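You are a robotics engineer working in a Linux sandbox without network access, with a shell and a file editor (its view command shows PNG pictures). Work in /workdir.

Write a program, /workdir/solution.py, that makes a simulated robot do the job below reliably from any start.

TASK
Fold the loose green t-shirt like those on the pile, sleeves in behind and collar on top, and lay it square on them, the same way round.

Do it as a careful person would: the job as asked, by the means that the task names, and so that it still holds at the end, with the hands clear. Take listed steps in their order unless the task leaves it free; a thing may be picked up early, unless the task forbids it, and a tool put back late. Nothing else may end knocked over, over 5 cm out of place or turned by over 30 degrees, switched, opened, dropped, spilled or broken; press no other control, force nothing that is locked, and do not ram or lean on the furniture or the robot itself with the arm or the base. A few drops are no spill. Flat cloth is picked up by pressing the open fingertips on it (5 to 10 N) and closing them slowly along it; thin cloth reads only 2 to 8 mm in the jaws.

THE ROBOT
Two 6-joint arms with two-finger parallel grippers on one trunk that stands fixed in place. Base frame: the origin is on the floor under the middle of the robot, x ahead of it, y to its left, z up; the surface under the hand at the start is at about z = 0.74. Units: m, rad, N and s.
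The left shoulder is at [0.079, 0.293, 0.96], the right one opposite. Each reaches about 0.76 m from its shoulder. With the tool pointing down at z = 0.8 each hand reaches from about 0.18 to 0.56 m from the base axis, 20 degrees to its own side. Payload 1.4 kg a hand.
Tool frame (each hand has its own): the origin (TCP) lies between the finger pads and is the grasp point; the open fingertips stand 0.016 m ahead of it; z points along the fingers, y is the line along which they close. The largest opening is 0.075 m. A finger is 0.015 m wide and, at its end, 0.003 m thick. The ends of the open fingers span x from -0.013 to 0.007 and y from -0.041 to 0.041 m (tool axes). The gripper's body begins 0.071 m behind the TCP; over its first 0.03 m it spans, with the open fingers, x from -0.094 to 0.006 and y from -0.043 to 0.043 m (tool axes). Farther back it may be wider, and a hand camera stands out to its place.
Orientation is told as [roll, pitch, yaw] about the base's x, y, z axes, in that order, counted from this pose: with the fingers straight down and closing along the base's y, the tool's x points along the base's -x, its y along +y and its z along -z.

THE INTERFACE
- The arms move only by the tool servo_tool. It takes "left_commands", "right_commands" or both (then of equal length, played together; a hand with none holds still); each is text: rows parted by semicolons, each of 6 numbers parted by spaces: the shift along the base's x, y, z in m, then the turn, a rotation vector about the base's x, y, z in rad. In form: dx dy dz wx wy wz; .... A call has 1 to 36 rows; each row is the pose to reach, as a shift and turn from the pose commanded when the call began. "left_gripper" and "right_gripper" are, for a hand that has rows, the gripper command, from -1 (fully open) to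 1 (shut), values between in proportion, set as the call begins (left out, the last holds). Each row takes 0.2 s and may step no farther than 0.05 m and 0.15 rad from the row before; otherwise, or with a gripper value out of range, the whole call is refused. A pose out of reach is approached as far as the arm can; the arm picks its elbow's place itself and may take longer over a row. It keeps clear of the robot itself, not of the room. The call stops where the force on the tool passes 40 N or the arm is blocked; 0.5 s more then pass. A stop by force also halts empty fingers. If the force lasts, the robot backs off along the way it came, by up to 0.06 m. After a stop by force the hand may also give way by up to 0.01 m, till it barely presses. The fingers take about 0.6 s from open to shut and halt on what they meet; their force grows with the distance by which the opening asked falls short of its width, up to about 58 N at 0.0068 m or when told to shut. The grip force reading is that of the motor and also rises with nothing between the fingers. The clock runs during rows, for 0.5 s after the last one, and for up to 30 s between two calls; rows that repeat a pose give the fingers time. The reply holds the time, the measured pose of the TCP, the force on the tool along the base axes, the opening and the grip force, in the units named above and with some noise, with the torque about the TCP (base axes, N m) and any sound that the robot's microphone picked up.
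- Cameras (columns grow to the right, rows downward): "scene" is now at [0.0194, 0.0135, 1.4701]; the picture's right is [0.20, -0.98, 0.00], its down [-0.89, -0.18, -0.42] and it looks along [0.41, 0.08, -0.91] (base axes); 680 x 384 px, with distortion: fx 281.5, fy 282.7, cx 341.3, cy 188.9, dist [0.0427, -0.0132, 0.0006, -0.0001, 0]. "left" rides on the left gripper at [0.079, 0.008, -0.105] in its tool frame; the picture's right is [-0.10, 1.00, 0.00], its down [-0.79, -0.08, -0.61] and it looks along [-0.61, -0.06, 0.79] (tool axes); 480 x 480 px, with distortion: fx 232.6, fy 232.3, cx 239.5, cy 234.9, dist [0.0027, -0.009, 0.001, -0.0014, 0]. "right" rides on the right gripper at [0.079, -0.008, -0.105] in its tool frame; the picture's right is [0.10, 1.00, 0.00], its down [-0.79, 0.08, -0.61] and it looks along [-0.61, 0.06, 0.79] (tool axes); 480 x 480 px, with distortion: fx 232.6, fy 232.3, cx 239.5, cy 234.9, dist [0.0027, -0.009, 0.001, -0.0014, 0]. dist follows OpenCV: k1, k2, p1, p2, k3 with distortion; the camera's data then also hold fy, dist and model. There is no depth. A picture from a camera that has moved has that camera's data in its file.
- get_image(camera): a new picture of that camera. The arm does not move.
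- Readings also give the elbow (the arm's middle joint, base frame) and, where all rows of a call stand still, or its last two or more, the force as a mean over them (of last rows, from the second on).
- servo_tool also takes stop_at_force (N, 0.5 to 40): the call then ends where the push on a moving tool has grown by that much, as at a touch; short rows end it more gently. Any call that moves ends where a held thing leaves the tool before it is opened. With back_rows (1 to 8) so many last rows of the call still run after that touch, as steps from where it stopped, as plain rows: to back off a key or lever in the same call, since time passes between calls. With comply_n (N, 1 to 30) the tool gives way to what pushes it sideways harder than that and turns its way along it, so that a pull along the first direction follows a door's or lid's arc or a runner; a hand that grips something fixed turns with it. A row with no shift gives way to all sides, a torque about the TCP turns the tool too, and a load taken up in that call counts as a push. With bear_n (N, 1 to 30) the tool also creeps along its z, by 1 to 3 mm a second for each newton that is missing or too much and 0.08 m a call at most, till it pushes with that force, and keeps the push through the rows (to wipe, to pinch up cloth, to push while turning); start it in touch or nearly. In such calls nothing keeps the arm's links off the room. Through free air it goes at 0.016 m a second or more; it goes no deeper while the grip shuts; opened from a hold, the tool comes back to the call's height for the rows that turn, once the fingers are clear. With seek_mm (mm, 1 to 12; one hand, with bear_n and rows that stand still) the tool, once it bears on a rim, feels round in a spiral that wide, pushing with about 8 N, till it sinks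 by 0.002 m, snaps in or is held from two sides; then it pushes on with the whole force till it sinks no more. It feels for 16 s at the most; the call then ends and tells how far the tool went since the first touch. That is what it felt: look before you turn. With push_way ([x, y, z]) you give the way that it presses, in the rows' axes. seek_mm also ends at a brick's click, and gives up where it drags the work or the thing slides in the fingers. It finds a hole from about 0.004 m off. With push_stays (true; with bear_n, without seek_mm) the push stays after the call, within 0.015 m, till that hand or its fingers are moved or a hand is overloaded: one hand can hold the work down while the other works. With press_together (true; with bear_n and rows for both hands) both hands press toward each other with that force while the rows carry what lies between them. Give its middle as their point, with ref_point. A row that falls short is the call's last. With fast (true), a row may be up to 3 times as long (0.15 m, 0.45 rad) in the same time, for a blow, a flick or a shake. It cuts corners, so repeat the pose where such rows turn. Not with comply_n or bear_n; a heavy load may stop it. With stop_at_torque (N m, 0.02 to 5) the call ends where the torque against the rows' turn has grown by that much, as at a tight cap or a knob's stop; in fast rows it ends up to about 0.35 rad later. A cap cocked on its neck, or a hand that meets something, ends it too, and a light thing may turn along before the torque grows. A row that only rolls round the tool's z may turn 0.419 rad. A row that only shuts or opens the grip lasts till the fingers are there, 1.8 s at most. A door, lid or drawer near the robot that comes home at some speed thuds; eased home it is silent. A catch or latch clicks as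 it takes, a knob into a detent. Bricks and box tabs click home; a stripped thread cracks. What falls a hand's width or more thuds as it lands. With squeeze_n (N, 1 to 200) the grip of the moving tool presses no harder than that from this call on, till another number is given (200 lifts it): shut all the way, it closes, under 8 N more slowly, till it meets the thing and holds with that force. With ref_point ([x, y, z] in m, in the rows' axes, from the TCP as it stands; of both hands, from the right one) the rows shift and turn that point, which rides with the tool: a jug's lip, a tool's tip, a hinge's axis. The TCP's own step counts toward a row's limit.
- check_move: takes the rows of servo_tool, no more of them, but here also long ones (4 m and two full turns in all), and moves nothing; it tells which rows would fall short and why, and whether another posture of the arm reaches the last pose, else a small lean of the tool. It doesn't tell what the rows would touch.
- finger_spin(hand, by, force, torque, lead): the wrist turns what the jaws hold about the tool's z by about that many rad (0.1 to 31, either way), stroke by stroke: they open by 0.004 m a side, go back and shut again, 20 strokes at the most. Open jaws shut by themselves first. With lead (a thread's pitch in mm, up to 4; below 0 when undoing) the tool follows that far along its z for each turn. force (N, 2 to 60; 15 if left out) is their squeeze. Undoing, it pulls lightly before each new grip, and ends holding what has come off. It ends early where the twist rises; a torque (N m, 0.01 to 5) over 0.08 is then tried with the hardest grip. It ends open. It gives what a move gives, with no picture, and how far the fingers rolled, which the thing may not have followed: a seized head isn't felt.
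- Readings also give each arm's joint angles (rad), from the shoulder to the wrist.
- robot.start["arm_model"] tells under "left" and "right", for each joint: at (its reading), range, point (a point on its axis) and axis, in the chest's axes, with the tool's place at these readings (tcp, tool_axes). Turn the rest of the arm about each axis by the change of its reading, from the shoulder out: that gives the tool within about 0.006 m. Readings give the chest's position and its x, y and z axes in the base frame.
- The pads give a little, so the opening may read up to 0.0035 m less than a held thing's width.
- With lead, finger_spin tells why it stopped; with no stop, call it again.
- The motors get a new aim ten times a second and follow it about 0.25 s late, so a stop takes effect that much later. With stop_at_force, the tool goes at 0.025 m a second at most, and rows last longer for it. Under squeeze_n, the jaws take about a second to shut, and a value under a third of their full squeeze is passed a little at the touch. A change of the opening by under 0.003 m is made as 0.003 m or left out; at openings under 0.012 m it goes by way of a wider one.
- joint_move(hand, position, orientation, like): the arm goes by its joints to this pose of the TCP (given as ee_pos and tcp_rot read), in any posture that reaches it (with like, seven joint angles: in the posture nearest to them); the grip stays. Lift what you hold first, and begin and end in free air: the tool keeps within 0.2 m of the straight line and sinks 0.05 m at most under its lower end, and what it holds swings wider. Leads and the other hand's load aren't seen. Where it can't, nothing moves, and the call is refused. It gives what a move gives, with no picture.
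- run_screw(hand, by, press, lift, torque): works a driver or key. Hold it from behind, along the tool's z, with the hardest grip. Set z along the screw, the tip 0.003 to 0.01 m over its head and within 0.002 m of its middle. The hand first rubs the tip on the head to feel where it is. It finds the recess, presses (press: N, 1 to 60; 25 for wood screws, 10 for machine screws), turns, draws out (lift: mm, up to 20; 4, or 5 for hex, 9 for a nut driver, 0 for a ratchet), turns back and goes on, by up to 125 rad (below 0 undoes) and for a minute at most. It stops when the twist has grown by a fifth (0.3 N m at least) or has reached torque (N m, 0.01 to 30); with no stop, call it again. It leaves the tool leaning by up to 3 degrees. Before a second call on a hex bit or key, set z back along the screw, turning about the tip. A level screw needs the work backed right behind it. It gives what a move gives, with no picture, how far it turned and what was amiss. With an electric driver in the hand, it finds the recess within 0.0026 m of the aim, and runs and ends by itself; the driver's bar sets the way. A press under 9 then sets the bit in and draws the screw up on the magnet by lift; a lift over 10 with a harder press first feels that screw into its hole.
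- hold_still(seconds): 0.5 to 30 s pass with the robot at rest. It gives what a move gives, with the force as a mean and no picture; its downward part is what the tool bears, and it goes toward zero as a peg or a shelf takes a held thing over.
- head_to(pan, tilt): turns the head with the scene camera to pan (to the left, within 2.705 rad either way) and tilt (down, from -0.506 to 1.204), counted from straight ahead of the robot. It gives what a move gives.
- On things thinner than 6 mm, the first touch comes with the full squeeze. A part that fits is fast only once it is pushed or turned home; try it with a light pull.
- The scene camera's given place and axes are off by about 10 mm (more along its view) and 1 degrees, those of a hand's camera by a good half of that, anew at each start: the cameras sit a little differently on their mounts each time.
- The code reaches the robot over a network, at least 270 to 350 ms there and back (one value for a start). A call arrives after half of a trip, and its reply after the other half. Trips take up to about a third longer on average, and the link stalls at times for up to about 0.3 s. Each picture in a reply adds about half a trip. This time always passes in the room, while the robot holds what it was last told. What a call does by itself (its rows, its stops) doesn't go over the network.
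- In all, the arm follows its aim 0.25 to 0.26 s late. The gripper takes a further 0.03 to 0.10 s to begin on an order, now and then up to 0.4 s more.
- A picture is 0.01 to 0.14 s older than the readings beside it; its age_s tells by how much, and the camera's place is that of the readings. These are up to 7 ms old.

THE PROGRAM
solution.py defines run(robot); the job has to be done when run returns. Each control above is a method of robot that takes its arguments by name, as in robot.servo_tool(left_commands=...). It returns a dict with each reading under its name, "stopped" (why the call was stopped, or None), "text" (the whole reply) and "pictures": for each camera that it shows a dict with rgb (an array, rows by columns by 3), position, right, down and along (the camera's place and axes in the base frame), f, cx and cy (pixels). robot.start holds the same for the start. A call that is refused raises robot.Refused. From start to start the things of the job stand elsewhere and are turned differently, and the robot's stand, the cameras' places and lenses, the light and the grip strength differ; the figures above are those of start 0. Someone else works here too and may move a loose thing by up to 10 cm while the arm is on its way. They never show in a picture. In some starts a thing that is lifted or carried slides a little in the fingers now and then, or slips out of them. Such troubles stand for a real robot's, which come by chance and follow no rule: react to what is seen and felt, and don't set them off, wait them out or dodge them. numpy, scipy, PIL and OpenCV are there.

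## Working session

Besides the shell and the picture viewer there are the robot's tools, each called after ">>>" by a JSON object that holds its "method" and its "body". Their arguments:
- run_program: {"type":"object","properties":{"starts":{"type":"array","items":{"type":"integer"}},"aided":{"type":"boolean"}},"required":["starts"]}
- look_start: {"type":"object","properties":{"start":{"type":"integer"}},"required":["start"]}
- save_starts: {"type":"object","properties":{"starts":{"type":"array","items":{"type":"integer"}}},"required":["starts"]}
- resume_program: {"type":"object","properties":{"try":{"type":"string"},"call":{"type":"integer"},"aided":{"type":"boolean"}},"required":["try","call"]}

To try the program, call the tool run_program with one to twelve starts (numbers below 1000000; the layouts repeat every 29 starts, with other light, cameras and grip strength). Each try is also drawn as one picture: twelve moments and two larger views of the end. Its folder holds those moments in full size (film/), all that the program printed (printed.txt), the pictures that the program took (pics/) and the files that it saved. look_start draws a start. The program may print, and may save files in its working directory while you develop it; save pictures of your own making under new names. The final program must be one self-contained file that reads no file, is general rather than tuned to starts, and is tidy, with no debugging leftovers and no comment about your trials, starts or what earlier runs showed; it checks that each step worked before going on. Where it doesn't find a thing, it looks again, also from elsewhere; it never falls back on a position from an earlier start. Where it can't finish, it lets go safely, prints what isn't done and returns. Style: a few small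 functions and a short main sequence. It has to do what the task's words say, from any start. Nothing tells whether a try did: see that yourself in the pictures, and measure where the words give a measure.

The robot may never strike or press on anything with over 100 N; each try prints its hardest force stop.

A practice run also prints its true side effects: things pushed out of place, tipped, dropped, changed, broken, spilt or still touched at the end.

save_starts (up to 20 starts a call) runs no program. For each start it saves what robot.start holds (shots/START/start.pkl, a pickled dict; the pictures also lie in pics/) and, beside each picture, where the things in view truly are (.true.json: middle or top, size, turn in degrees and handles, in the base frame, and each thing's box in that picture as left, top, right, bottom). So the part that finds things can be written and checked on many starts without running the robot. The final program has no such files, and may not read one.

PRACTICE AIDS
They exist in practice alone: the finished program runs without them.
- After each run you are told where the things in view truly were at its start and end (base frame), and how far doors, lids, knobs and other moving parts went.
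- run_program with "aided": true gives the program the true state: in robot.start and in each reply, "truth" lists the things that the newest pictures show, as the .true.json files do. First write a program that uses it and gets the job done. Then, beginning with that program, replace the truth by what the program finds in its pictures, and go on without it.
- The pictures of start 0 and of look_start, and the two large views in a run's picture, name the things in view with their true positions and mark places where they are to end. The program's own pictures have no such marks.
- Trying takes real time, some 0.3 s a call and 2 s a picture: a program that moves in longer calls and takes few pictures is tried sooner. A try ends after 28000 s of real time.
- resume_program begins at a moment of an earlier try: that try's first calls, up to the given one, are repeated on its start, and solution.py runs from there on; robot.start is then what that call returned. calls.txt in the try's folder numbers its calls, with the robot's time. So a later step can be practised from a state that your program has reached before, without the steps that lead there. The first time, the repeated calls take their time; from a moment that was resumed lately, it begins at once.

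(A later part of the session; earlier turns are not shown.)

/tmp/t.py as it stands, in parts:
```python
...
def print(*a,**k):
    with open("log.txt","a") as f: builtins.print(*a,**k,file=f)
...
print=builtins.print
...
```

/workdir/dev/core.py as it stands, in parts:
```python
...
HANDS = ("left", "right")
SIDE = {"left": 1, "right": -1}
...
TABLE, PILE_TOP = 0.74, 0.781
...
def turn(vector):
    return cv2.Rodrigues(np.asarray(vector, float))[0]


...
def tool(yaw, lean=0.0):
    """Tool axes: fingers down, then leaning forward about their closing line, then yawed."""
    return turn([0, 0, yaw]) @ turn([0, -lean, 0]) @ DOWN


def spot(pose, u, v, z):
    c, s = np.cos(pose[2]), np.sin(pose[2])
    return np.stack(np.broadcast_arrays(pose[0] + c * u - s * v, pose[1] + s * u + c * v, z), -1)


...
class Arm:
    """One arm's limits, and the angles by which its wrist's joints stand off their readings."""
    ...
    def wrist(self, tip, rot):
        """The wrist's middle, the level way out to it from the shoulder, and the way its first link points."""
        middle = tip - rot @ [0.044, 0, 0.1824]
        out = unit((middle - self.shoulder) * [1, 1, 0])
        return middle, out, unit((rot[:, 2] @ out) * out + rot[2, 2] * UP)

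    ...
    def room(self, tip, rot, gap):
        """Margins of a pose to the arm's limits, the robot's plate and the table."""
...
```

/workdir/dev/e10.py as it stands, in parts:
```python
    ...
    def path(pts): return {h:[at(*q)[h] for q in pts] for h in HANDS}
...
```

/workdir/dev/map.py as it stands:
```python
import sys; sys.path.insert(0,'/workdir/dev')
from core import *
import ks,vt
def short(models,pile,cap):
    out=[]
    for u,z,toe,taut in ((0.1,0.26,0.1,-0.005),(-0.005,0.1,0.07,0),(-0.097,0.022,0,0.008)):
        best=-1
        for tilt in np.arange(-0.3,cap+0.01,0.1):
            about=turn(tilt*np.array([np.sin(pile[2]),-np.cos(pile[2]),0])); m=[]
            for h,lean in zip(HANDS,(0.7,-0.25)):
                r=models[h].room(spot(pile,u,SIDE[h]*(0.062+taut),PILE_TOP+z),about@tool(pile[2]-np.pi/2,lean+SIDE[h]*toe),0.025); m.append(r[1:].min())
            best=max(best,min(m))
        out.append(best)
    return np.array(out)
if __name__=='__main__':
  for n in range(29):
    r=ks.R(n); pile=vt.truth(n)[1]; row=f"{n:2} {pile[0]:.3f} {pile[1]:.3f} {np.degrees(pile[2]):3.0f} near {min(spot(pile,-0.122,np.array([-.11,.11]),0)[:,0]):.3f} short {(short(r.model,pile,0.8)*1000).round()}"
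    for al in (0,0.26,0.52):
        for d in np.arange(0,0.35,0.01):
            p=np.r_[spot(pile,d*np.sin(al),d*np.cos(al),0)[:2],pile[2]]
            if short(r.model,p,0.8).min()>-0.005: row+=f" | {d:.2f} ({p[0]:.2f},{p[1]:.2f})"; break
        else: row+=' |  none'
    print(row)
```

```bash
cd /workdir; sed -n 308,322p dev/core.py; cat dev/ks.py; cat dev/vt.py; cat dev/end.py; cat dev/wid.py; python3 dev/map.py
```

```text
    if not len(pixels):
        return np.zeros((0, 3))
    lens = np.array([[picture["f"], 0, picture["cx"]], [0, picture["fy"], picture["cy"]], [0, 0, 1]])
    rays = cv2.undistortPoints((pixels[:, None] - 1) / 3, lens, np.array(picture["dist"], float))[:, 0]
    return np.c_[rays, np.ones(len(rays))]


def camera(picture):
    return np.array(picture["position"]), np.array([picture["right"], picture["down"], picture["along"]]).T


def landed(origin, rays, z):
    """Where rays (base axes) come down to height z."""
    return origin + rays * (z - origin[2]) / np.minimum(rays[:, 2:], -0.01)

"""kinematic dry run of core for all layouts"""
import sys,pickle; sys.path.insert(0,'/workdir/dev')
import core
from core import *
import vt, time
import os
from hc6 import rp
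if not os.path.exists('/workdir/dev/off.pkl'):
    O=[]
    for n in range(29):
        st=pickle.load(open(f'/workdir/shots/{n}/start.pkl','rb')); O.append([wrist_offsets(h,rp(st[h+'_ee_pos'],st[h+'_tcp_rot']),st['pictures'][h],*vt.truth(n)) for h in HANDS])
    pickle.dump(O,open('/workdir/dev/off.pkl','wb'))
OFF=pickle.load(open('/workdir/dev/off.pkl','rb'))
class R:
    class Refused(Exception): pass
    def __init__(s,n):
        s.start={k:v for k,v in pickle.load(open(f'/workdir/shots/{n}/start.pkl','rb')).items() if k!='pictures'}
        s.model={h:Arm(h,OFF[n][i]) for i,h in enumerate(HANDS)}; s.st=dict(s.start); s.t=0; s.calls=[]; s.gap={h:0.075 for h in HANDS}
    def servo_tool(s,**k):
        rec={}
        for h in HANDS:
            if h+'_commands' not in k: continue
            rows=np.array([[float(x) for x in r.split()] for r in k[h+'_commands'].split(';')])
            assert len(rows)<=36
            p0=np.array(s.st[h+'_ee_pos']); R0=Rotation.from_euler('xyz',s.st[h+'_tcp_rot']).as_matrix()@DOWN
            if h+'_gripper' in k: s.gap[h]=max((1-k[h+'_gripper'])*0.03825-0.002,0)
            pp,RR=p0,R0; out=[]
            for r in rows:
                p=p0+r[:3]; Rn=turn(r[3:])@R0
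                assert np.linalg.norm(p-pp)<=0.05,(h,p,pp); assert np.linalg.norm(turn_between(RR,Rn))<=0.15
                pp,RR=p,Rn; out.append((p+Rn@TIP,Rn,s.model[h].room(*s.model[h].actual(p+Rn@TIP,Rn),s.gap[h])))
            s.st[h+'_ee_pos']=pp; s.st[h+'_tcp_rot']=Rotation.from_matrix(RR@DOWN.T).as_euler('xyz')
            s.st[h+'_force']=[0,0,9]; s.st[h+'_finger_gap']=0.007; rec[h]=out
        s.t+=0.2*len(rows)+0.9
        s.calls.append(([f.name for f in __import__('traceback').extract_stack()[3:-1]],rec,k))
        return {**s.st,'stopped':None}
    def hold_still(s,**k): return {**s.st,'stopped':None}
class E:
    def __init__(s,n): s.n=n
    def survey(s): return vt.truth(s.n)
    def find(s,shape,guess,**k): return np.array(guess)
    def moved(s,*a): return False
    def look(s,*a): pass
    robot=type('H',(),{'head_to':lambda *a,**k:0})
def dry(n):
    r=R(n); fold_and_stack(Arms(r),E(n)); return r
if __name__=='__main__':
  for n in map(int,sys.argv[1:]) if sys.argv[1:] else range(29):
    t=time.time(); r=dry(n); msg=[]
    for i,(st,rec,k) in enumerate(r.calls):
        for h,out in rec.items():
            m=np.array([o[2] for o in out]); j=np.unravel_index(m.argmin(),m.shape)
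            m[:,0]=0; j=np.unravel_index(m.argmin(),m.shape)
            if m.min()<-0.004: msg.append(f"{i}:{'/'.join(x for x in st if x not in('play','move','fold_and_stack','dry'))}:{h[0]} c{j[1]} {m.min()*1000:.0f}")
    print(n,'t',round(r.t),'calls',len(r.calls),'cpu',round(time.time()-t,1),msg)
import sys,glob,json,time; sys.path.insert(0,'/workdir/dev')
from core import *
from rect import loadpic
def truth(s):
    T=json.load(open(f'/workdir/shots/{s%29}/pics/000_scene.true.json'))['things']
    t=[t for t in T if 'neck' in t][0]; c=np.array(t['own_corners']); hem=(c[0]+c[1])/2; d=(c[0]-c[1])*0.364+(c[3]-c[2])*0.55
    a=np.arctan2(d[1],d[0])-np.pi/2; q=np.array([hem[0]+WAIST*np.cos(a),hem[1]+WAIST*np.sin(a),a])
    t=max([t for t in T if 'yaw' in t],key=lambda t:t['centre'][2])
    return q,np.array([*t['centre'][:2],np.radians(t['yaw']+90)])
class Fake:
    def __init__(s,fs): s.fs=list(fs)
    def head_to(s,**k): pass
    def get_image(s,camera):
        if s.fs: s.p=loadpic(s.fs.pop(0))
        return {"pictures":{"scene":s.p}}
if __name__=='__main__':
  for s in (0,4,6,9,11,12,13,14,18,19,21,26):
    e=Eye(Fake([f'/workdir/runs/015_start{s}/pics/00{k}_scene.png' for k in (9,7,3,5)])); t=time.time()
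    sh,pl=e.survey(); t=time.time()-t; q,qp=truth(s); f=lambda d:(d*[1000,1000,57.3]).round(1)
    t1=time.time(); r=PILE.fit(e.edges(PILE.z),pl); r2=FLAT.fit(e.edges(FLAT.z),sh)
    print(s,f(sh-q),f(pl-qp),round(r[1],2),round(r2[1],2),round(t,2),round(time.time()-t1,2))
"""end.py run starts: final head view (mount calibrated) in the true pile's axes, with measures"""
import sys,glob,ast; sys.path.insert(0,'/workdir/dev')
from fin import *
import wid
def calibrated(f,e):
    p=loadpic(f); A=np.array([p['right'],p['down'],p['along']]).T
    p['position']=p['position']+A@e.mount[:3]; B=A@core.turn(e.mount[3:]); p['right'],p['down'],p['along']=B.T; return p
def view(p,pile,z,N,half):
    g=half-(np.arange(N)+.5)*2*half/N; U,V=np.meshgrid(g,g,indexing='ij')
    P=core.spot(pile,U,V,z).reshape(-1,3); A=np.array([p['right'],p['down'],p['along']]); C=(P-p['position'])@A.T
    K=np.array([[p['f'],0,p['cx']],[0,p['fy'],p['cy']],[0,0,1]]); px=cv2.projectPoints(C,np.zeros(3),np.zeros(3),K,np.array(p['dist'],float))[0].reshape(N,N,2).astype(np.float32)
    return cv2.remap(p['rgb'],px[...,0],px[...,1],cv2.INTER_CUBIC)
def true_pile(d,s):
    t=[l for l in open(d+'/log.txt') if l.startswith('   pile')]
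    if not t: return vt.truth(int(s)%29)[1]
    p=np.array(ast.literal_eval(t[-1][8:]),float); p[2]=np.radians(p[2]); return p
if __name__=='__main__':
  run=int(sys.argv[1]); tiles=[]; N=320
  for s in sys.argv[2:]:
    d=f'/workdir/runs/{run:03d}_start{s}'; pile=true_pile(d,s); t=last_truth(d); e,E=wid.eye_of(d)
    o=lambda p:np.r_[core.own_axes(pile,np.array([p]))[0],p[2]-0.781]*1000
    f=lambda p:'(%4.0f %4.0f %3.0f)'%tuple(o(p))
    im=view(calibrated(sorted(glob.glob(d+'/pics/*_scene.png'))[-1],e),pile,0.80,N,0.18); c=mask(im)[:,0]; uv=(N/2-c[:,::-1]-0.5)*360/N
    w=lambda u:(lambda q:'%4.0f/%4.0f'%(q.max(),q.min()) if len(q) else '   -    ')(uv[abs(uv[:,0]-u)<12,1])
    print(f'{s:>3} c',f(t['centre']),'top',round((t['top_z']-.781)*1000),'neck',f(t['neck']),'hem',f(t['own_corners'][0]),f(t['own_corners'][1]),'slv %3.0f'%(o(t['own_corners'][3])-o(t['own_corners'][2]))[1],'| v@-80',w(-80),'@0',w(0),'@75',w(75),'far %3.0f'%uv[:,0].max())
    im=G(im); k=N/0.36; cv2.rectangle(im,(int(N/2-0.1075*k),int(N/2-0.122*k)),(int(N/2+0.1075*k),int(N/2+0.122*k)),(255,0,0),1)
    cv2.putText(im,s,(5,N-5),0,0.6,(255,0,0),2); tiles.append(im)
  while len(tiles)%4: tiles.append(tiles[0]*0)
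  cv2.imwrite('/workdir/dev/m.png',np.vstack([np.hstack(tiles[i:i+4]) for i in range(0,len(tiles),4)])[:,:,::-1])
"""wid.py run starts: measured edges (left/right v) of the cloth after every step, in the fitted pose's axes"""
import sys,re,ast,glob,numpy as np; sys.path.insert(0,'/workdir/dev'); import core,vt
from rect import loadpic
def entries(d):
    L=open(d+'/log.txt').read().split('\n'); F=sorted(f for f in glob.glob(d+'/pics/*_scene.png') if not f.endswith('000_scene.png')); k=0; out=[]
    for i,l in enumerate(L):
        m=re.match(r'\d+ (\w+) (\S*)',l)
        if m and m[1]=="get_i":
            j=i+1; t=None; fits=[]
            while j<len(L) and L[j].startswith('   '):
                if L[j].startswith('   truth'): t=ast.literal_eval(L[j][9:])
                f=re.match(r"   fit \['(\w+)'\] \[\s*(\S+)\s+(\S+)\s*\] (\S+) seen (\S+)",L[j])
                if f: fits.append((f[1],np.array([float(f[2]),float(f[3]),np.radians(float(f[4]))]),float(f[5])))
                j+=1
            out.append(dict(file=F[k] if k<len(F) else None,where=m[2],truth=t,fits=fits,prev=L[i-1])); k+=1
    return out
def eye_of(d):
    E=entries(d); e=core.Eye(vt.Fake([x['file'] for x in E[:5]])); e.survey(); return e,E
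if __name__=='__main__':
  for s in sys.argv[2:]:
    d=f'/workdir/runs/{int(sys.argv[1]):03d}_start{s}'; e,E=eye_of(d)
    for x in E[5:]:
        if not x['fits'] or x['fits'][0][0] not in('STRIP',) or 'moved' in x['where']: continue
        name,p,seen=x['fits'][0]; pic=loadpic(x['file']); P=core.own_axes(p,e.edges(0.747,(pic,core.green_edges(pic))))
        P=P[(abs(P[:,1])<0.17)&(abs(P[:,0])<0.3)]; row=''
        for u in (-0.22,-0.12,0,0.1,0.18):
            q=P[abs(P[:,0]-u)<0.01,1]; a,b=(np.median(q[q>0]) if (q>0).any() else np.nan),(np.median(q[q<0]) if (q<0).any() else np.nan)
            row+='| %3.0f %4.0f =%3.0f '%(a*1000,b*1000,(a-b)*1000)
        t=x['truth']; o=lambda q:'%4.0f'%(core.own_axes(p,np.array([q]))[0,1]*1000); c=t['own_corners']
        print(f'{s:>3} {np.degrees(p[2]):3.0f} {seen:4}',row,'neck',o(t['neck']),'hem',o(c[0]),o(c[1]),'slv',o(c[3]),o(c[2]),'top %2.0f'%((t['top_z']-.74)*1000))
 0 0.274 -0.411   4 near 0.145 short [-44.  15. -21.] |  none | 0.11 (0.29,-0.30) | 0.07 (0.30,-0.35)
 1 0.444 -0.317  -4 near 0.315 short [-52.  59.  54.] | 0.08 (0.45,-0.24) | 0.14 (0.49,-0.18) |  none
 2 0.428 -0.303  13 near 0.284 short [-23.  54.  47.] | 0.03 (0.42,-0.27) | 0.03 (0.43,-0.27) | 0.04 (0.44,-0.26)
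 3 0.418 -0.345   1 near 0.294 short [-56.  41.  46.] | 0.08 (0.42,-0.27) | 0.10 (0.44,-0.25) |  none
 4 0.427 -0.472  21 near 0.274 short [-154. -120. -130.] | 0.17 (0.37,-0.31) | 0.18 (0.41,-0.29) | 0.21 (0.46,-0.26)
 5 0.416 -0.337  13 near 0.272 short [-23.  48.  42.] | 0.03 (0.41,-0.31) | 0.03 (0.42,-0.31) | 0.04 (0.43,-0.30)
 6 0.365 -0.396  30 near 0.204 short [-69. -40. -39.] |  none |  none | 0.08 (0.36,-0.32)
 7 0.423 -0.335  13 near 0.279 short [-36.  33.  31.] | 0.04 (0.41,-0.30) | 0.05 (0.42,-0.29) | 0.06 (0.44,-0.28)
 8 0.398 -0.412  30 near 0.237 short [-88. -55. -59.] |  none | 0.10 (0.37,-0.32) | 0.10 (0.40,-0.31)
 9 0.316 -0.299  -5 near 0.185 short [22. 66. 22.] | 0.00 (0.32,-0.30) | 0.00 (0.32,-0.30) | 0.00 (0.32,-0.30)
10 0.402 -0.302   6 near 0.269 short [ 0. 88. 64.] | 0.00 (0.40,-0.30) | 0.00 (0.40,-0.30) | 0.00 (0.40,-0.30)
11 0.328 -0.374  34 near 0.165 short [-50.  -5. -47.] |  none |  none |  none
12 0.464 -0.288 -17 near 0.315 short [-66.  55.  54.] |  none |  none |  none
13 0.288 -0.448   0 near 0.166 short [-71.  -5. -27.] | 0.08 (0.29,-0.37) | 0.10 (0.31,-0.35) | 0.13 (0.35,-0.34)
14 0.360 -0.545 -11 near 0.219 short [-201. -110.  -70.] | 0.31 (0.42,-0.24) |  none |  none
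15 0.395 -0.311 -17 near 0.246 short [-46.  72.  34.] | 0.10 (0.42,-0.22) |  none |  none
16 0.424 -0.391  -9 near 0.286 short [-104.    6.   34.] | 0.18 (0.45,-0.21) |  none |  none
17 0.400 -0.306  -7 near 0.266 short [-21.  83.  63.] | 0.03 (0.40,-0.28) | 0.04 (0.41,-0.27) | 0.11 (0.47,-0.22)
18 0.295 -0.428  22 near 0.141 short [-67. -35. -50.] |  none |  none | 0.34 (0.34,-0.09)
19 0.378 -0.414 -21 near 0.225 short [-112.    8.   16.] | 0.28 (0.48,-0.15) |  none |  none
20 0.472 -0.345  -4 near 0.343 short [-89.  19.  41.] | 0.15 (0.48,-0.20) |  none |  none
21 0.309 -0.290   9 near 0.171 short [48. 54. -0.] | 0.00 (0.31,-0.29) | 0.00 (0.31,-0.29) | 0.00 (0.31,-0.29)
22 0.355 -0.370  10 near 0.216 short [-30.  33.  17.] | 0.03 (0.35,-0.34) | 0.04 (0.36,-0.33) | 0.04 (0.37,-0.33)
23 0.460 -0.434  10 near 0.321 short [-142.  -72.  -56.] | 0.17 (0.43,-0.27) | 0.22 (0.48,-0.21) |  none
24 0.411 -0.358  -1 near 0.287 short [-57.  40.  45.] | 0.08 (0.41,-0.28) | 0.10 (0.44,-0.26) |  none
25 0.317 -0.401  -5 near 0.186 short [-56.  31.  10.] | 0.07 (0.32,-0.33) | 0.09 (0.35,-0.32) | 0.14 (0.40,-0.29)
26 0.311 -0.365  19 near 0.160 short [-17.  16. -25.] |  none |  none | 0.11 (0.33,-0.26)
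27 0.358 -0.348 -12 near 0.216 short [-57.  57.  22.] | 0.09 (0.38,-0.26) | 0.17 (0.43,-0.20) |  none
28 0.405 -0.430  21 near 0.252 short [-97. -62. -68.] | 0.11 (0.37,-0.33) | 0.11 (0.39,-0.32) | 0.13 (0.42,-0.30)
```

```bash
cd /workdir; ls runs/028_start18; cat runs/028_start18/log.txt | cut -c1-330 | tail -40
```

```text
calls.txt
film
film.png
log.txt
pics
printed.txt
solution.py
41 servo fold_side/pinch/stay t=89.2  | l n1 [0.563 0.315 0.74 ] e[ 1 -2  0] w[-1  0  0] F[-3.4, 0.2, 9.2] gap 0.0056 | r n1 [ 0.511 -0.088  0.74 ] e[2 0 0] w[0 0 0] F[-2.8, -1.2, 9.0] gap 0.0052
42 servo fold_side t=92.8  | l n14 [0.396 0.342 0.932] e[-1  2 -8] w[1 1 0] F[2.1, -0.3, -0.3] gap 0.0056 | r n14 [ 0.357 -0.073  0.902] e[-1  5 -7] w[2 0 0] F[-1.2, -1.9, 0.1] gap 0.005
43 servo fold_side t=96.9  | l n16 [0.556 0.323 0.756] e[-1  0  2] w[ 0  0 -1] F[-5.0, -0.9, 0.2] gap 0.0056 | r n16 [ 0.504 -0.093  0.754] e[0 0 1] w[ 0  0 -1] F[-4.9, -2.5, 1.2] gap 0.005
44 servo fold_side/stay t=98.6  | l n1 [0.556 0.322 0.756] e[ 0 -1  0] w[0 0 0] F[1.0, 0.4, 0.1] gap 0.0266 | r n1 [ 0.501 -0.096  0.75 ] e[-2 -2 -3] w[-1  0  0] F[3.0, 1.1, 0.1] gap 0.026
45 servo fold_side/withdraw t=102.1  | l n13 [0.276 0.549 0.918] e[ 2  2 -2] w[1 0 1] F[-0.8, -0.9, -0.7] gap 0.0266 | r n13 [ 0.282 -0.331  0.903] e[ 2 -1  4] w[0 0 0] F[2.4, 0.7, 0.7] gap 0.026
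46 get_i find t=None 
   truth {'centre': [0.459, 0.152, 0.747], 'top_z': 0.765, 'own_corners': [[0.388, -0.097, 0.742], [0.46, -0.102, 0.741], [0.433, 0.291, 0.745], [0.517, 0.267, 0.741]], 'lies_open': 0.53, 'neck': [0.472, 0.37, 0.742]}
   pile [0.295, -0.428, 22.0]
   fit ['STRIP'] [0.4573 0.1413] 83.2 seen 0.98
47 servo slide/hover t=105.9  | l n12 [0.467 0.296 0.776] e[-1  0  1] w[0 0 0] F[-0.7, 0.6, 1.7] gap 0.0748 | r n12 [ 0.441 -0.052  0.777] e[-2  0  2] w[0 0 0] F[0.7, 0.0, 0.2] gap 0.0748
48 get_i slide/hover/moved t=None 
   truth {'centre': [0.459, 0.152, 0.747], 'top_z': 0.765, 'own_corners': [[0.388, -0.097, 0.742], [0.46, -0.102, 0.741], [0.433, 0.291, 0.745], [0.517, 0.267, 0.741]], 'lies_open': 0.53, 'neck': [0.472, 0.37, 0.742]}
   pile [0.295, -0.428, 22.0]
49 servo slide/press t=108.1  | l n4 [0.468 0.295 0.755] e[ 0 -1 -1] w[0 0 0] F[-0.2, -0.5, 0.8] gap 0.0748 | r n4 [ 0.443 -0.052  0.754] e[ 0  0 -1] w[0 0 0] F[-1.4, 0.2, 0.0] gap 0.0748
50 servo slide/press/stay t=110.2  | l n6 [0.468 0.295 0.744] e[  0   0 -11] w[0 0 0] F[-3.0, 0.1, 6.9] gap 0.0744 | r n6 [ 0.444 -0.052  0.743] e[  1   0 -11] w[0 0 0] F[-1.4, -0.1, 5.9] gap 0.0746
51 servo slide t=114.3  | l n15 [0.595 0.102 0.746] e[5 3 5] w[ 0 -1  1] F[-4.7, 2.4, 7.8] gap 0.0744 | r n15 [ 0.283 -0.079  0.744] e[6 1 0] w[ 0 -1  1] F[4.1, 1.2, 8.6] gap 0.0744
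52 servo withdraw t=118.6  | l n17 [0.27  0.544 0.914] e[-4 -2 -7] w[-1  0  0] F[-1.8, -1.8, -0.4] gap 0.0748 | r n17 [ 0.249 -0.62   0.949] e[-8 -1 -1] w[1 0 0] F[-1.5, 2.5, -1.9] gap 0.0748
53 get_i find t=None 
   truth {'centre': [0.469, 0.028, 0.747], 'top_z': 0.762, 'own_corners': [[0.222, -0.06, 0.742], [0.261, -0.121, 0.741], [0.569, 0.13, 0.745], [0.596, 0.049, 0.741]], 'lies_open': 0.53, 'neck': [0.656, 0.142, 0.742]}
   pile [0.295, -0.428, 22.0]
   fit ['STRIP'] [0.4565 0.0238] 28.8 seen 0.99
   fit ['PILE'] [ 0.2969 -0.425 ] 22.0 seen 0.9
54 head_ fold_onto_pile t=120.8 
55 get_i fold_onto_pile t=None 
   truth {'centre': [0.469, 0.028, 0.747], 'top_z': 0.762, 'own_corners': [[0.222, -0.06, 0.742], [0.261, -0.121, 0.741], [0.569, 0.13, 0.745], [0.596, 0.049, 0.741]], 'lies_open': 0.53, 'neck': [0.656, 0.142, 0.742]}
   pile [0.295, -0.428, 22.0]
56 servo fold_onto_pile/hover t=126.2  | l n20 [0.426 0.08  0.772] e[ 0 -1 -1] w[1 0 0] F[0.0, -0.4, 1.1] gap 0.0648 | r n20 [ 0.486 -0.033  0.777] e[ 1  0 -1] w[0 0 0] F[-4.6, -1.5, 0.2] gap 0.0648
57 get_i fold_onto_pile/hover/moved t=None 
   truth {'centre': [0.469, 0.028, 0.747], 'top_z': 0.762, 'own_corners': [[0.222, -0.06, 0.742], [0.261, -0.121, 0.741], [0.569, 0.13, 0.745], [0.596, 0.049, 0.741]], 'lies_open': 0.53, 'neck': [0.656, 0.142, 0.742]}
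   pile [0.295, -0.428, 22.0]
58 servo fold_onto_pile/pinch/press t=128.3  | l n3 [0.425 0.081 0.754] e[-1  0 -1] w[0 0 0] F[-0.4, 0.8, 1.3] gap 0.0648 | r n3 [ 0.486 -0.034  0.761] e[ 1 -1  2] w[0 0 0] F[0.8, 0.7, 0.7] gap 0.0648
59 servo fold_onto_pile/pinch/press/stay t=130.3  | l n6 [0.431 0.076 0.747] e[ 5 -5 -7] w[-2 -1 -1] F[-3.2, 2.1, 8.9] gap 0.0648 | r n6 [ 0.484 -0.031  0.748] e[ -2   2 -14] w[1 0 0] F[0.0, -0.8, 6.2] gap 0.0646
60 servo fold_onto_pile/pinch/stay t=136.2  | l n1 [0.435 0.071 0.747] e[ 4 -4  0] w[-1 -1  0] F[-1.8, 0.5, 8.9] gap 0.0084 | r n1 [ 0.486 -0.027  0.747] e[ 2  4 -1] w[2 0 0] F[-0.6, -1.7, 9.8] gap 0.008
61 servo fold_onto_pile t=137.7  | l n3 [0.423 0.079 0.767] e[ -9   8 -10] w[2 2 0] F[-1.1, 1.0, -0.5] gap 0.008 | r n3 [ 0.479 -0.029  0.771] e[ -1  -6 -11] w[-2  0  1] F[3.6, 1.6, -1.2] gap 0.0072
62 servo fold_onto_pile t=143.0  | l n22 [ 0.374 -0.332  1.037] e[1 2 1] w[-1  0  0] F[1.1, -0.6, 0.0] gap 0.0074 | r n22 [ 0.414 -0.444  1.046] e[-1  1 -1] w[ 0  1 -1] F[-0.2, 0.1, 0.6] gap 0.007
63 get_i fold_onto_pile t=None 
   truth {'centre': [0.409, -0.378, 0.949], 'top_z': 1.053, 'own_corners': [[0.402, -0.303, 0.804], [0.403, -0.417, 0.82], [0.413, -0.358, 0.898], [0.403, -0.369, 0.886]], 'lies_open': 0.11, 'neck': [0.427, -0.35, 0.852]}
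   pile [0.295, -0.428, 22.0]
64 servo fold_onto_pile t=146.3  | l n32 [ 0.334 -0.352  0.941] e[132  33 137] w[  23 -106   23] F[0.7, -3.5, -0.8] gap 0.0074 | r n32 [ 0.374 -0.466  0.949] e[118  52 136] w[ 37 -78   1] F[0.2, -1.1, -0.3] gap 0.007
      >> left hand out of reach, approached as far as the arm can: row 8 (row 8: the arm would meet the other arm; short by 0.007 m and 0.017 rad)
```

```bash
cd /workdir; cat > dev/map2.py <<'E'
import sys; sys.path.insert(0,'/workdir/dev')
from core import *
import ks,vt
ROWS=((0.1,0.26,0.1,-0.005),(0.04,0.145,0.1,-0.005),(-0.067,0.05,0.02,0.005),(-0.097,0.022,0,0.008))
TS=np.arange(-0.3,1.21,0.1)
def table(models,pile,leans=(0.7,-0.25)):
    T=np.zeros((len(ROWS),len(TS)))
    for i,(u,z,toe,taut) in enumerate(ROWS):
        for j,tilt in enumerate(TS):
            about=turn(tilt*np.array([np.sin(pile[2]),-np.cos(pile[2]),0])); m=[]
            for h,lean in zip(HANDS,leans):
                pl=spot(pile,u,SIDE[h]*(0.062+taut),PILE_TOP+z),about@tool(pile[2]-np.pi/2,lean+SIDE[h]*toe)
                r=models[h].room(*pl,0.025); m.append(r[1:].min())
                mid=models[h].wrist(*pl)[0]; m.append(np.hypot(mid[0]-0.06,mid[1]+0.3*SIDE[h])-0.18)
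            T[i,j]=min(m)
    return T
if __name__=='__main__':
  M={h:Arm(h) for h in HANDS}
  for hd in (-20,-10,0,10,20,30):
    print('heading',hd,'  y:',' '.join('%9.2f'%y for y in np.arange(-0.2,-0.45,-0.04)))
    for x in np.arange(0.48,0.27,-0.03):
        row=''
        for y in np.arange(-0.2,-0.45,-0.04):
            T=table(M,np.array([x,y,np.radians(hd)])); b=T.max(1)
            t=[TS[np.argmax(np.minimum(r,0)-0.001*abs(TS))] for r in T]
            row+=' %4.0f %2.0f%2.0f'%(min(b.min(),0)*1000,t[0]*10,t[-1]*10)
        print('     x %.2f    '%x,row)
E
python3 dev/map2.py; grep -h "fold_onto_pile t" runs/028_start{5,15,27,28,0,9}/log.txt | grep servo | cut -c1-260
```

```text
heading -20   y:     -0.20     -0.24     -0.28     -0.32     -0.36     -0.40     -0.44
     x 0.48         0 11 0    0 12 0  -22 12 1  -49 12 2  -77 12 4 -107 12 6 -137 12 8
     x 0.45         0  9 0    0 11 0   -1 12 0  -29 12 1  -58 12 3  -89 12 5 -120 12 7
     x 0.42         0  8 0    0 10 0    0 11 0  -11 12 0  -41 12 2  -72 12 4 -104 12 6
     x 0.39         0  7 0    0  9 0    0 10 0    0 12 0  -24 12 1  -56 12 3  -89 12 5
     x 0.36         0  6-1    0  8-1    0  9-1    0 11 0   -8 12 0  -41 12 2  -74 12 4
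     x 0.33       -15  5-3  -15  7-3  -15  8-3    0 10-1    0 12-1  -27 12 1  -61 12 4
     x 0.30       -26  4-3  -26  6-3  -26  7-3   -5  9-3   -7 11-3  -14 12 0  -49 12 2
heading -10   y:     -0.20     -0.24     -0.28     -0.32     -0.36     -0.40     -0.44
     x 0.48         0  9 0    0 11 0   -2 12 0  -30 12 1  -60 12 3  -90 12 6 -121 12 9
     x 0.45         0  8 0    0  9 0    0 11 0  -12 12 0  -42 12 2  -73 12 5 -105 12 8
     x 0.42         0  7 0    0  8 0    0 10 0    0 12 0  -25 12 1  -57 12 4  -90 12 7
     x 0.39         0  6 0    0  7 0    0  9 0    0 11 0  -10 12 0  -42 12 3  -76 12 5
     x 0.36         0  5 0    0  6 0    0  8 0    0 10 0    0 12 0  -29 12 2  -63 12 4
     x 0.33         0  4-2    0  5-2    0  7-2    0  9 0    0 11 0  -16 12 1  -51 12 2
     x 0.30       -20  3-3  -20  4-3   -1  6-3   -0  8-3   -0 10-3   -4 12 0  -40 12 1
heading 0   y:     -0.20     -0.24     -0.28     -0.32     -0.36     -0.40     -0.44
     x 0.48         0  8 0    0 10 0    0 11 0  -17 12 1  -48 12 3  -79 12 7 -111 1212
     x 0.45         0  7 0    0  8 0    0 10 0    0 12 0  -31 12 2  -63 12 6  -96 12 9
     x 0.42         0  6 0    0  7 0    0  9 0    0 11 0  -15 12 1  -48 12 5  -82 12 7
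     x 0.39         0  5 0    0  6 0    0  8 0    0 10 0   -1 12 0  -35 12 3  -69 12 5
     x 0.36         0  3 0    0  5 0    0  7 0    0  9 0    0 11 0  -22 12 2  -57 12 3
     x 0.33         0  2 0    0  4 0    0  6 0    0  8 0    0 10 0  -11 12 0  -47 12 1
     x 0.30         0  2-2    0  3-2    0  5-2    0  7-2    0  9-2   -5 12-2  -37 12 0
heading 10   y:     -0.20     -0.24     -0.28     -0.32     -0.36     -0.40     -0.44
     x 0.48         0  7 0    0  9 0    0 11 0  -10 12 0  -42 12 6  -74 1210 -107 1212
     x 0.45         0  6 0    0  7 0    0  9 0    0 12 0  -26 12 4  -59 12 7  -93 1210
     x 0.42         0  4 0    0  6 0    0  8 0    0 11 0  -12 12 2  -46 12 5  -80 12 7
     x 0.39         0  3 0    0  5 0    0  7 0    0  9 0    0 12 0  -34 12 3  -69 12 5
     x 0.36         0  3 0    0  3 0    0  6 0    0  8 0    0 11 0  -22 12 1  -58 12 3
     x 0.33         0  3-1    0  3-1    0  4-1    0  7-1    0 10-1  -15 12-1  -51 12 1
     x 0.30       -11  2-3  -11  3-3  -11  3-3  -11  6-3  -11  9-3  -11 12-3  -48 12-2
heading 20   y:     -0.20     -0.24     -0.28     -0.32     -0.36     -0.40     -0.44
     x 0.48         0  7 0    0  8 0    0 10 0  -10 12 3  -43 12 9  -76 1212 -110 1212
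     x 0.45         0  6 0    0  6 0    0  9 0    0 12 0  -28 12 6  -63 12 9  -99 1212
     x 0.42         0  5 0    0  5 0    0  8 0    0 11 0  -16 12 3  -54 12 0  -91 12-2
     x 0.39         0  4 0    0  5 0    0  6 0    0  9 0   -8 12-2  -46 12-3  -82 12-3
     x 0.36         0  4 0    0  4 0    0  5 0    0  8 0    0 12-1  -35 12-3  -71 12-3
     x 0.33        -9  3-3   -9  4-3   -9  5-3   -9  7-3   -9 11-3  -25 12-3  -61 12-3
     x 0.30       -39  3-3  -39  4-3  -39  4-3  -39  5-3  -39  9-3  -39 11-3  -57 12-3
heading 30   y:     -0.20     -0.24     -0.28     -0.32     -0.36     -0.40     -0.44
     x 0.48         0  8 0    0  9 0    0 11 0  -23 12-3  -55 12-3  -89 12-3 -123 12-3
     x 0.45         0  7 0    0  8 0    0  9 0   -7 12-3  -40 12-3  -74 12-3 -111 12-3
     x 0.42         0  6 0    0  6 0    0  7 0    0 11 0  -26 12-3  -62 12-3  -99 12-3
     x 0.39         0  5 0    0  6 0    0  6 0    0 10 0  -17 12-3  -53 12-3  -89 12-3
     x 0.36        -6  5-3   -6  5-3   -6  6-3   -6  9-3  -14 12-3  -46 12-3  -82 12-3
     x 0.33       -36  4-3  -36  5-3  -36  5-3  -36  8-3  -36 11-3  -39 12-3  -76 12-3
     x 0.30       -60  4-3  -60  4-3  -60  5-3  -60  6-3  -60  8-3  -60 10-3  -72 12-3
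61 servo fold_onto_pile t=138.1  | l n3 [0.411 0.077 0.772] e[ -9   7 -10] w[2 2 0] F[1.9, 0.0, -0.3] gap 0.005 | r n3 [ 0.475 -0.024  0.776] e[  1  -6 -10] w[-2  0  0] F[-1.3, -1.3, -0.2] gap 0.0068
62 servo fold_onto_pile t=142.9  | l n20 [ 0.492 -0.253  1.031] e[-2  0 -3] w[-1  1  0] F[1.3, -1.0, -0.1] gap 0.0048 | r n20 [ 0.515 -0.379  1.053] e[ 0 -1 -1] w[-1  1 -1] F[2.2, -1.5, -0.1] gap 0.0064
64 servo fold_onto_pile t=148.5  | l n21 [ 0.298 -0.284  0.81 ] e[ 4 -2  6] w[ 0 -2 -1] F[-1.5, 3.5, 1.4] gap 0.0048 | r n21 [ 0.338 -0.436  0.808] e[0 5 4] w[ 1 -1  0] F[-1.2, 0.4, 0.3] gap 0.0062
61 servo fold_onto_pile t=148.0  | l n3 [0.424 0.107 0.769] e[-10   9 -11] w[2 2 1] F[0.3, 0.8, -2.1] gap 0.0071 | r n3 [0.477 0.015 0.775] e[  1  -6 -13] w[-2  0  0] F[2.9, 0.6, -1.2] gap 0.0077
62 servo fold_onto_pile t=153.1  | l n21 [ 0.51  -0.283  1.046] e[0 2 1] w[0 1 1] F[-4.0, 4.1, -1.0] gap 0.0068 | r n21 [ 0.457 -0.399  1.068] e[-1  0  0] w[ 0  0 -1] F[-0.2, 1.4, 0.0] gap 0.0074
64 servo fold_onto_pile t=159.1  | l n22 [ 0.328 -0.223  0.808] e[ 1 -5  4] w[-1 -1 -1] F[-3.7, 3.9, 1.6] gap 0.0068 | r n22 [ 0.284 -0.364  0.811] e[3 2 4] w[ 1 -1  0] F[0.1, 0.2, 2.3] gap 0.0071
61 servo fold_onto_pile t=140.9  | l n3 [0.432 0.088 0.754] e[-11   9 -11] w[2 2 0] F[0.0, 1.3, -1.7] gap 0.0072 | r n3 [ 0.481 -0.019  0.769] e[  1  -3 -11] w[-2 -1  1] F[3.5, 1.3, -0.3] gap 0.0073
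62 servo fold_onto_pile t=146.0  | l n21 [ 0.495 -0.306  1.015] e[-1  1 -1] w[0 1 1] F[-0.7, 0.0, 1.4] gap 0.0069 | r n21 [ 0.443 -0.419  1.041] e[ 0 -1  0] w[0 1 0] F[0.9, -0.2, 0.5] gap 0.0072
64 servo fold_onto_pile t=151.9  | l n22 [ 0.305 -0.25   0.797] e[ 4 -7  7] w[-2 -2 -1] F[0.4, 0.1, 1.8] gap 0.0067 | r n22 [ 0.249 -0.389  0.805] e[2 2 2] w[ 1 -1 -1] F[0.4, 1.3, 0.5] gap 0.0069
62 servo fold_onto_pile t=138.6  | l n3 [0.416 0.071 0.776] e[ -9   9 -12] w[2 2 0] F[0.3, -1.2, -1.8] gap 0.0065 | r n3 [ 0.476 -0.022  0.775] e[ -1  -5 -12] w[-2  0  0] F[-1.2, -1.1, -1.4] gap 0.0079
63 servo fold_onto_pile t=144.1  | l n23 [ 0.464 -0.334  1.056] e[0 2 3] w[-1  0  0] F[-1.7, 4.9, -0.7] gap 0.006 | r n23 [ 0.509 -0.458  1.05 ] e[ 2 -1 -2] w[-1  0 -1] F[-2.0, 3.5, -1.7] gap 0.0075
65 servo fold_onto_pile t=151.2  | l n27 [ 0.282 -0.406  0.822] e[ 6 -4  7] w[-2 -2  0] F[-1.2, 4.7, 3.5] gap 0.0046 | r n27 [ 0.339 -0.543  0.807] e[0 3 5] w[ 1 -1  0] F[0.2, -0.3, 0.7] gap 0.0072
61 servo fold_onto_pile t=137.1  | l n3 [0.428 0.08  0.767] e[ -8   8 -11] w[2 2 0] F[0.5, -0.1, -2.1] gap 0.0078 | r n3 [ 0.487 -0.029  0.767] e[  0  -4 -12] w[-2 -1  0] F[1.7, -0.5, -1.6] gap 0.0081
62 servo fold_onto_pile t=142.6  | l n23 [ 0.379 -0.341  1.037] e[-1  1 -2] w[0 0 0] F[-0.7, 4.4, -0.1] gap 0.0074 | r n23 [ 0.403 -0.454  1.039] e[ 0 -3 -1] w[-1  1 -1] F[0.2, 1.6, -0.7] gap 0.0078
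64 servo fold_onto_pile t=149.5  | l n27 [ 0.186 -0.354  0.811] e[ 3 -4 10] w[-1 -1  0] F[-0.2, 1.7, 2.2] gap 0.007 | r n27 [ 0.208 -0.47   0.817] e[1 4 5] w[ 2 -1  0] F[-0.5, 0.9, 1.3] gap 0.0078
64 servo fold_onto_pile t=146.7  | l n3 [0.422 0.103 0.761] e[-10   7 -10] w[2 2 0] F[1.9, -1.0, -1.4] gap 0.0068 | r n3 [ 0.48  -0.001  0.768] e[ -1  -5 -14] w[-2 -1  0] F[1.0, 0.3, -0.7] gap 0.0079
65 servo fold_onto_pile t=151.8  | l n21 [ 0.428 -0.235  1.026] e[-1  2  1] w[0 1 1] F[-2.9, 3.0, -1.7] gap 0.0066 | r n21 [ 0.409 -0.371  1.05 ] e[ 0 -1  2] w[-1  1 -1] F[-0.1, 0.3, -0.6] gap 0.0077
67 servo fold_onto_pile t=157.7  | l n22 [ 0.237 -0.209  0.798] e[ 3 -5  4] w[-1 -1  0] F[0.1, 0.5, 2.2] gap 0.0065 | r n22 [ 0.216 -0.371  0.805] e[4 0 3] w[ 1 -1  0] F[0.9, -0.5, 0.9] gap 0.0075
```

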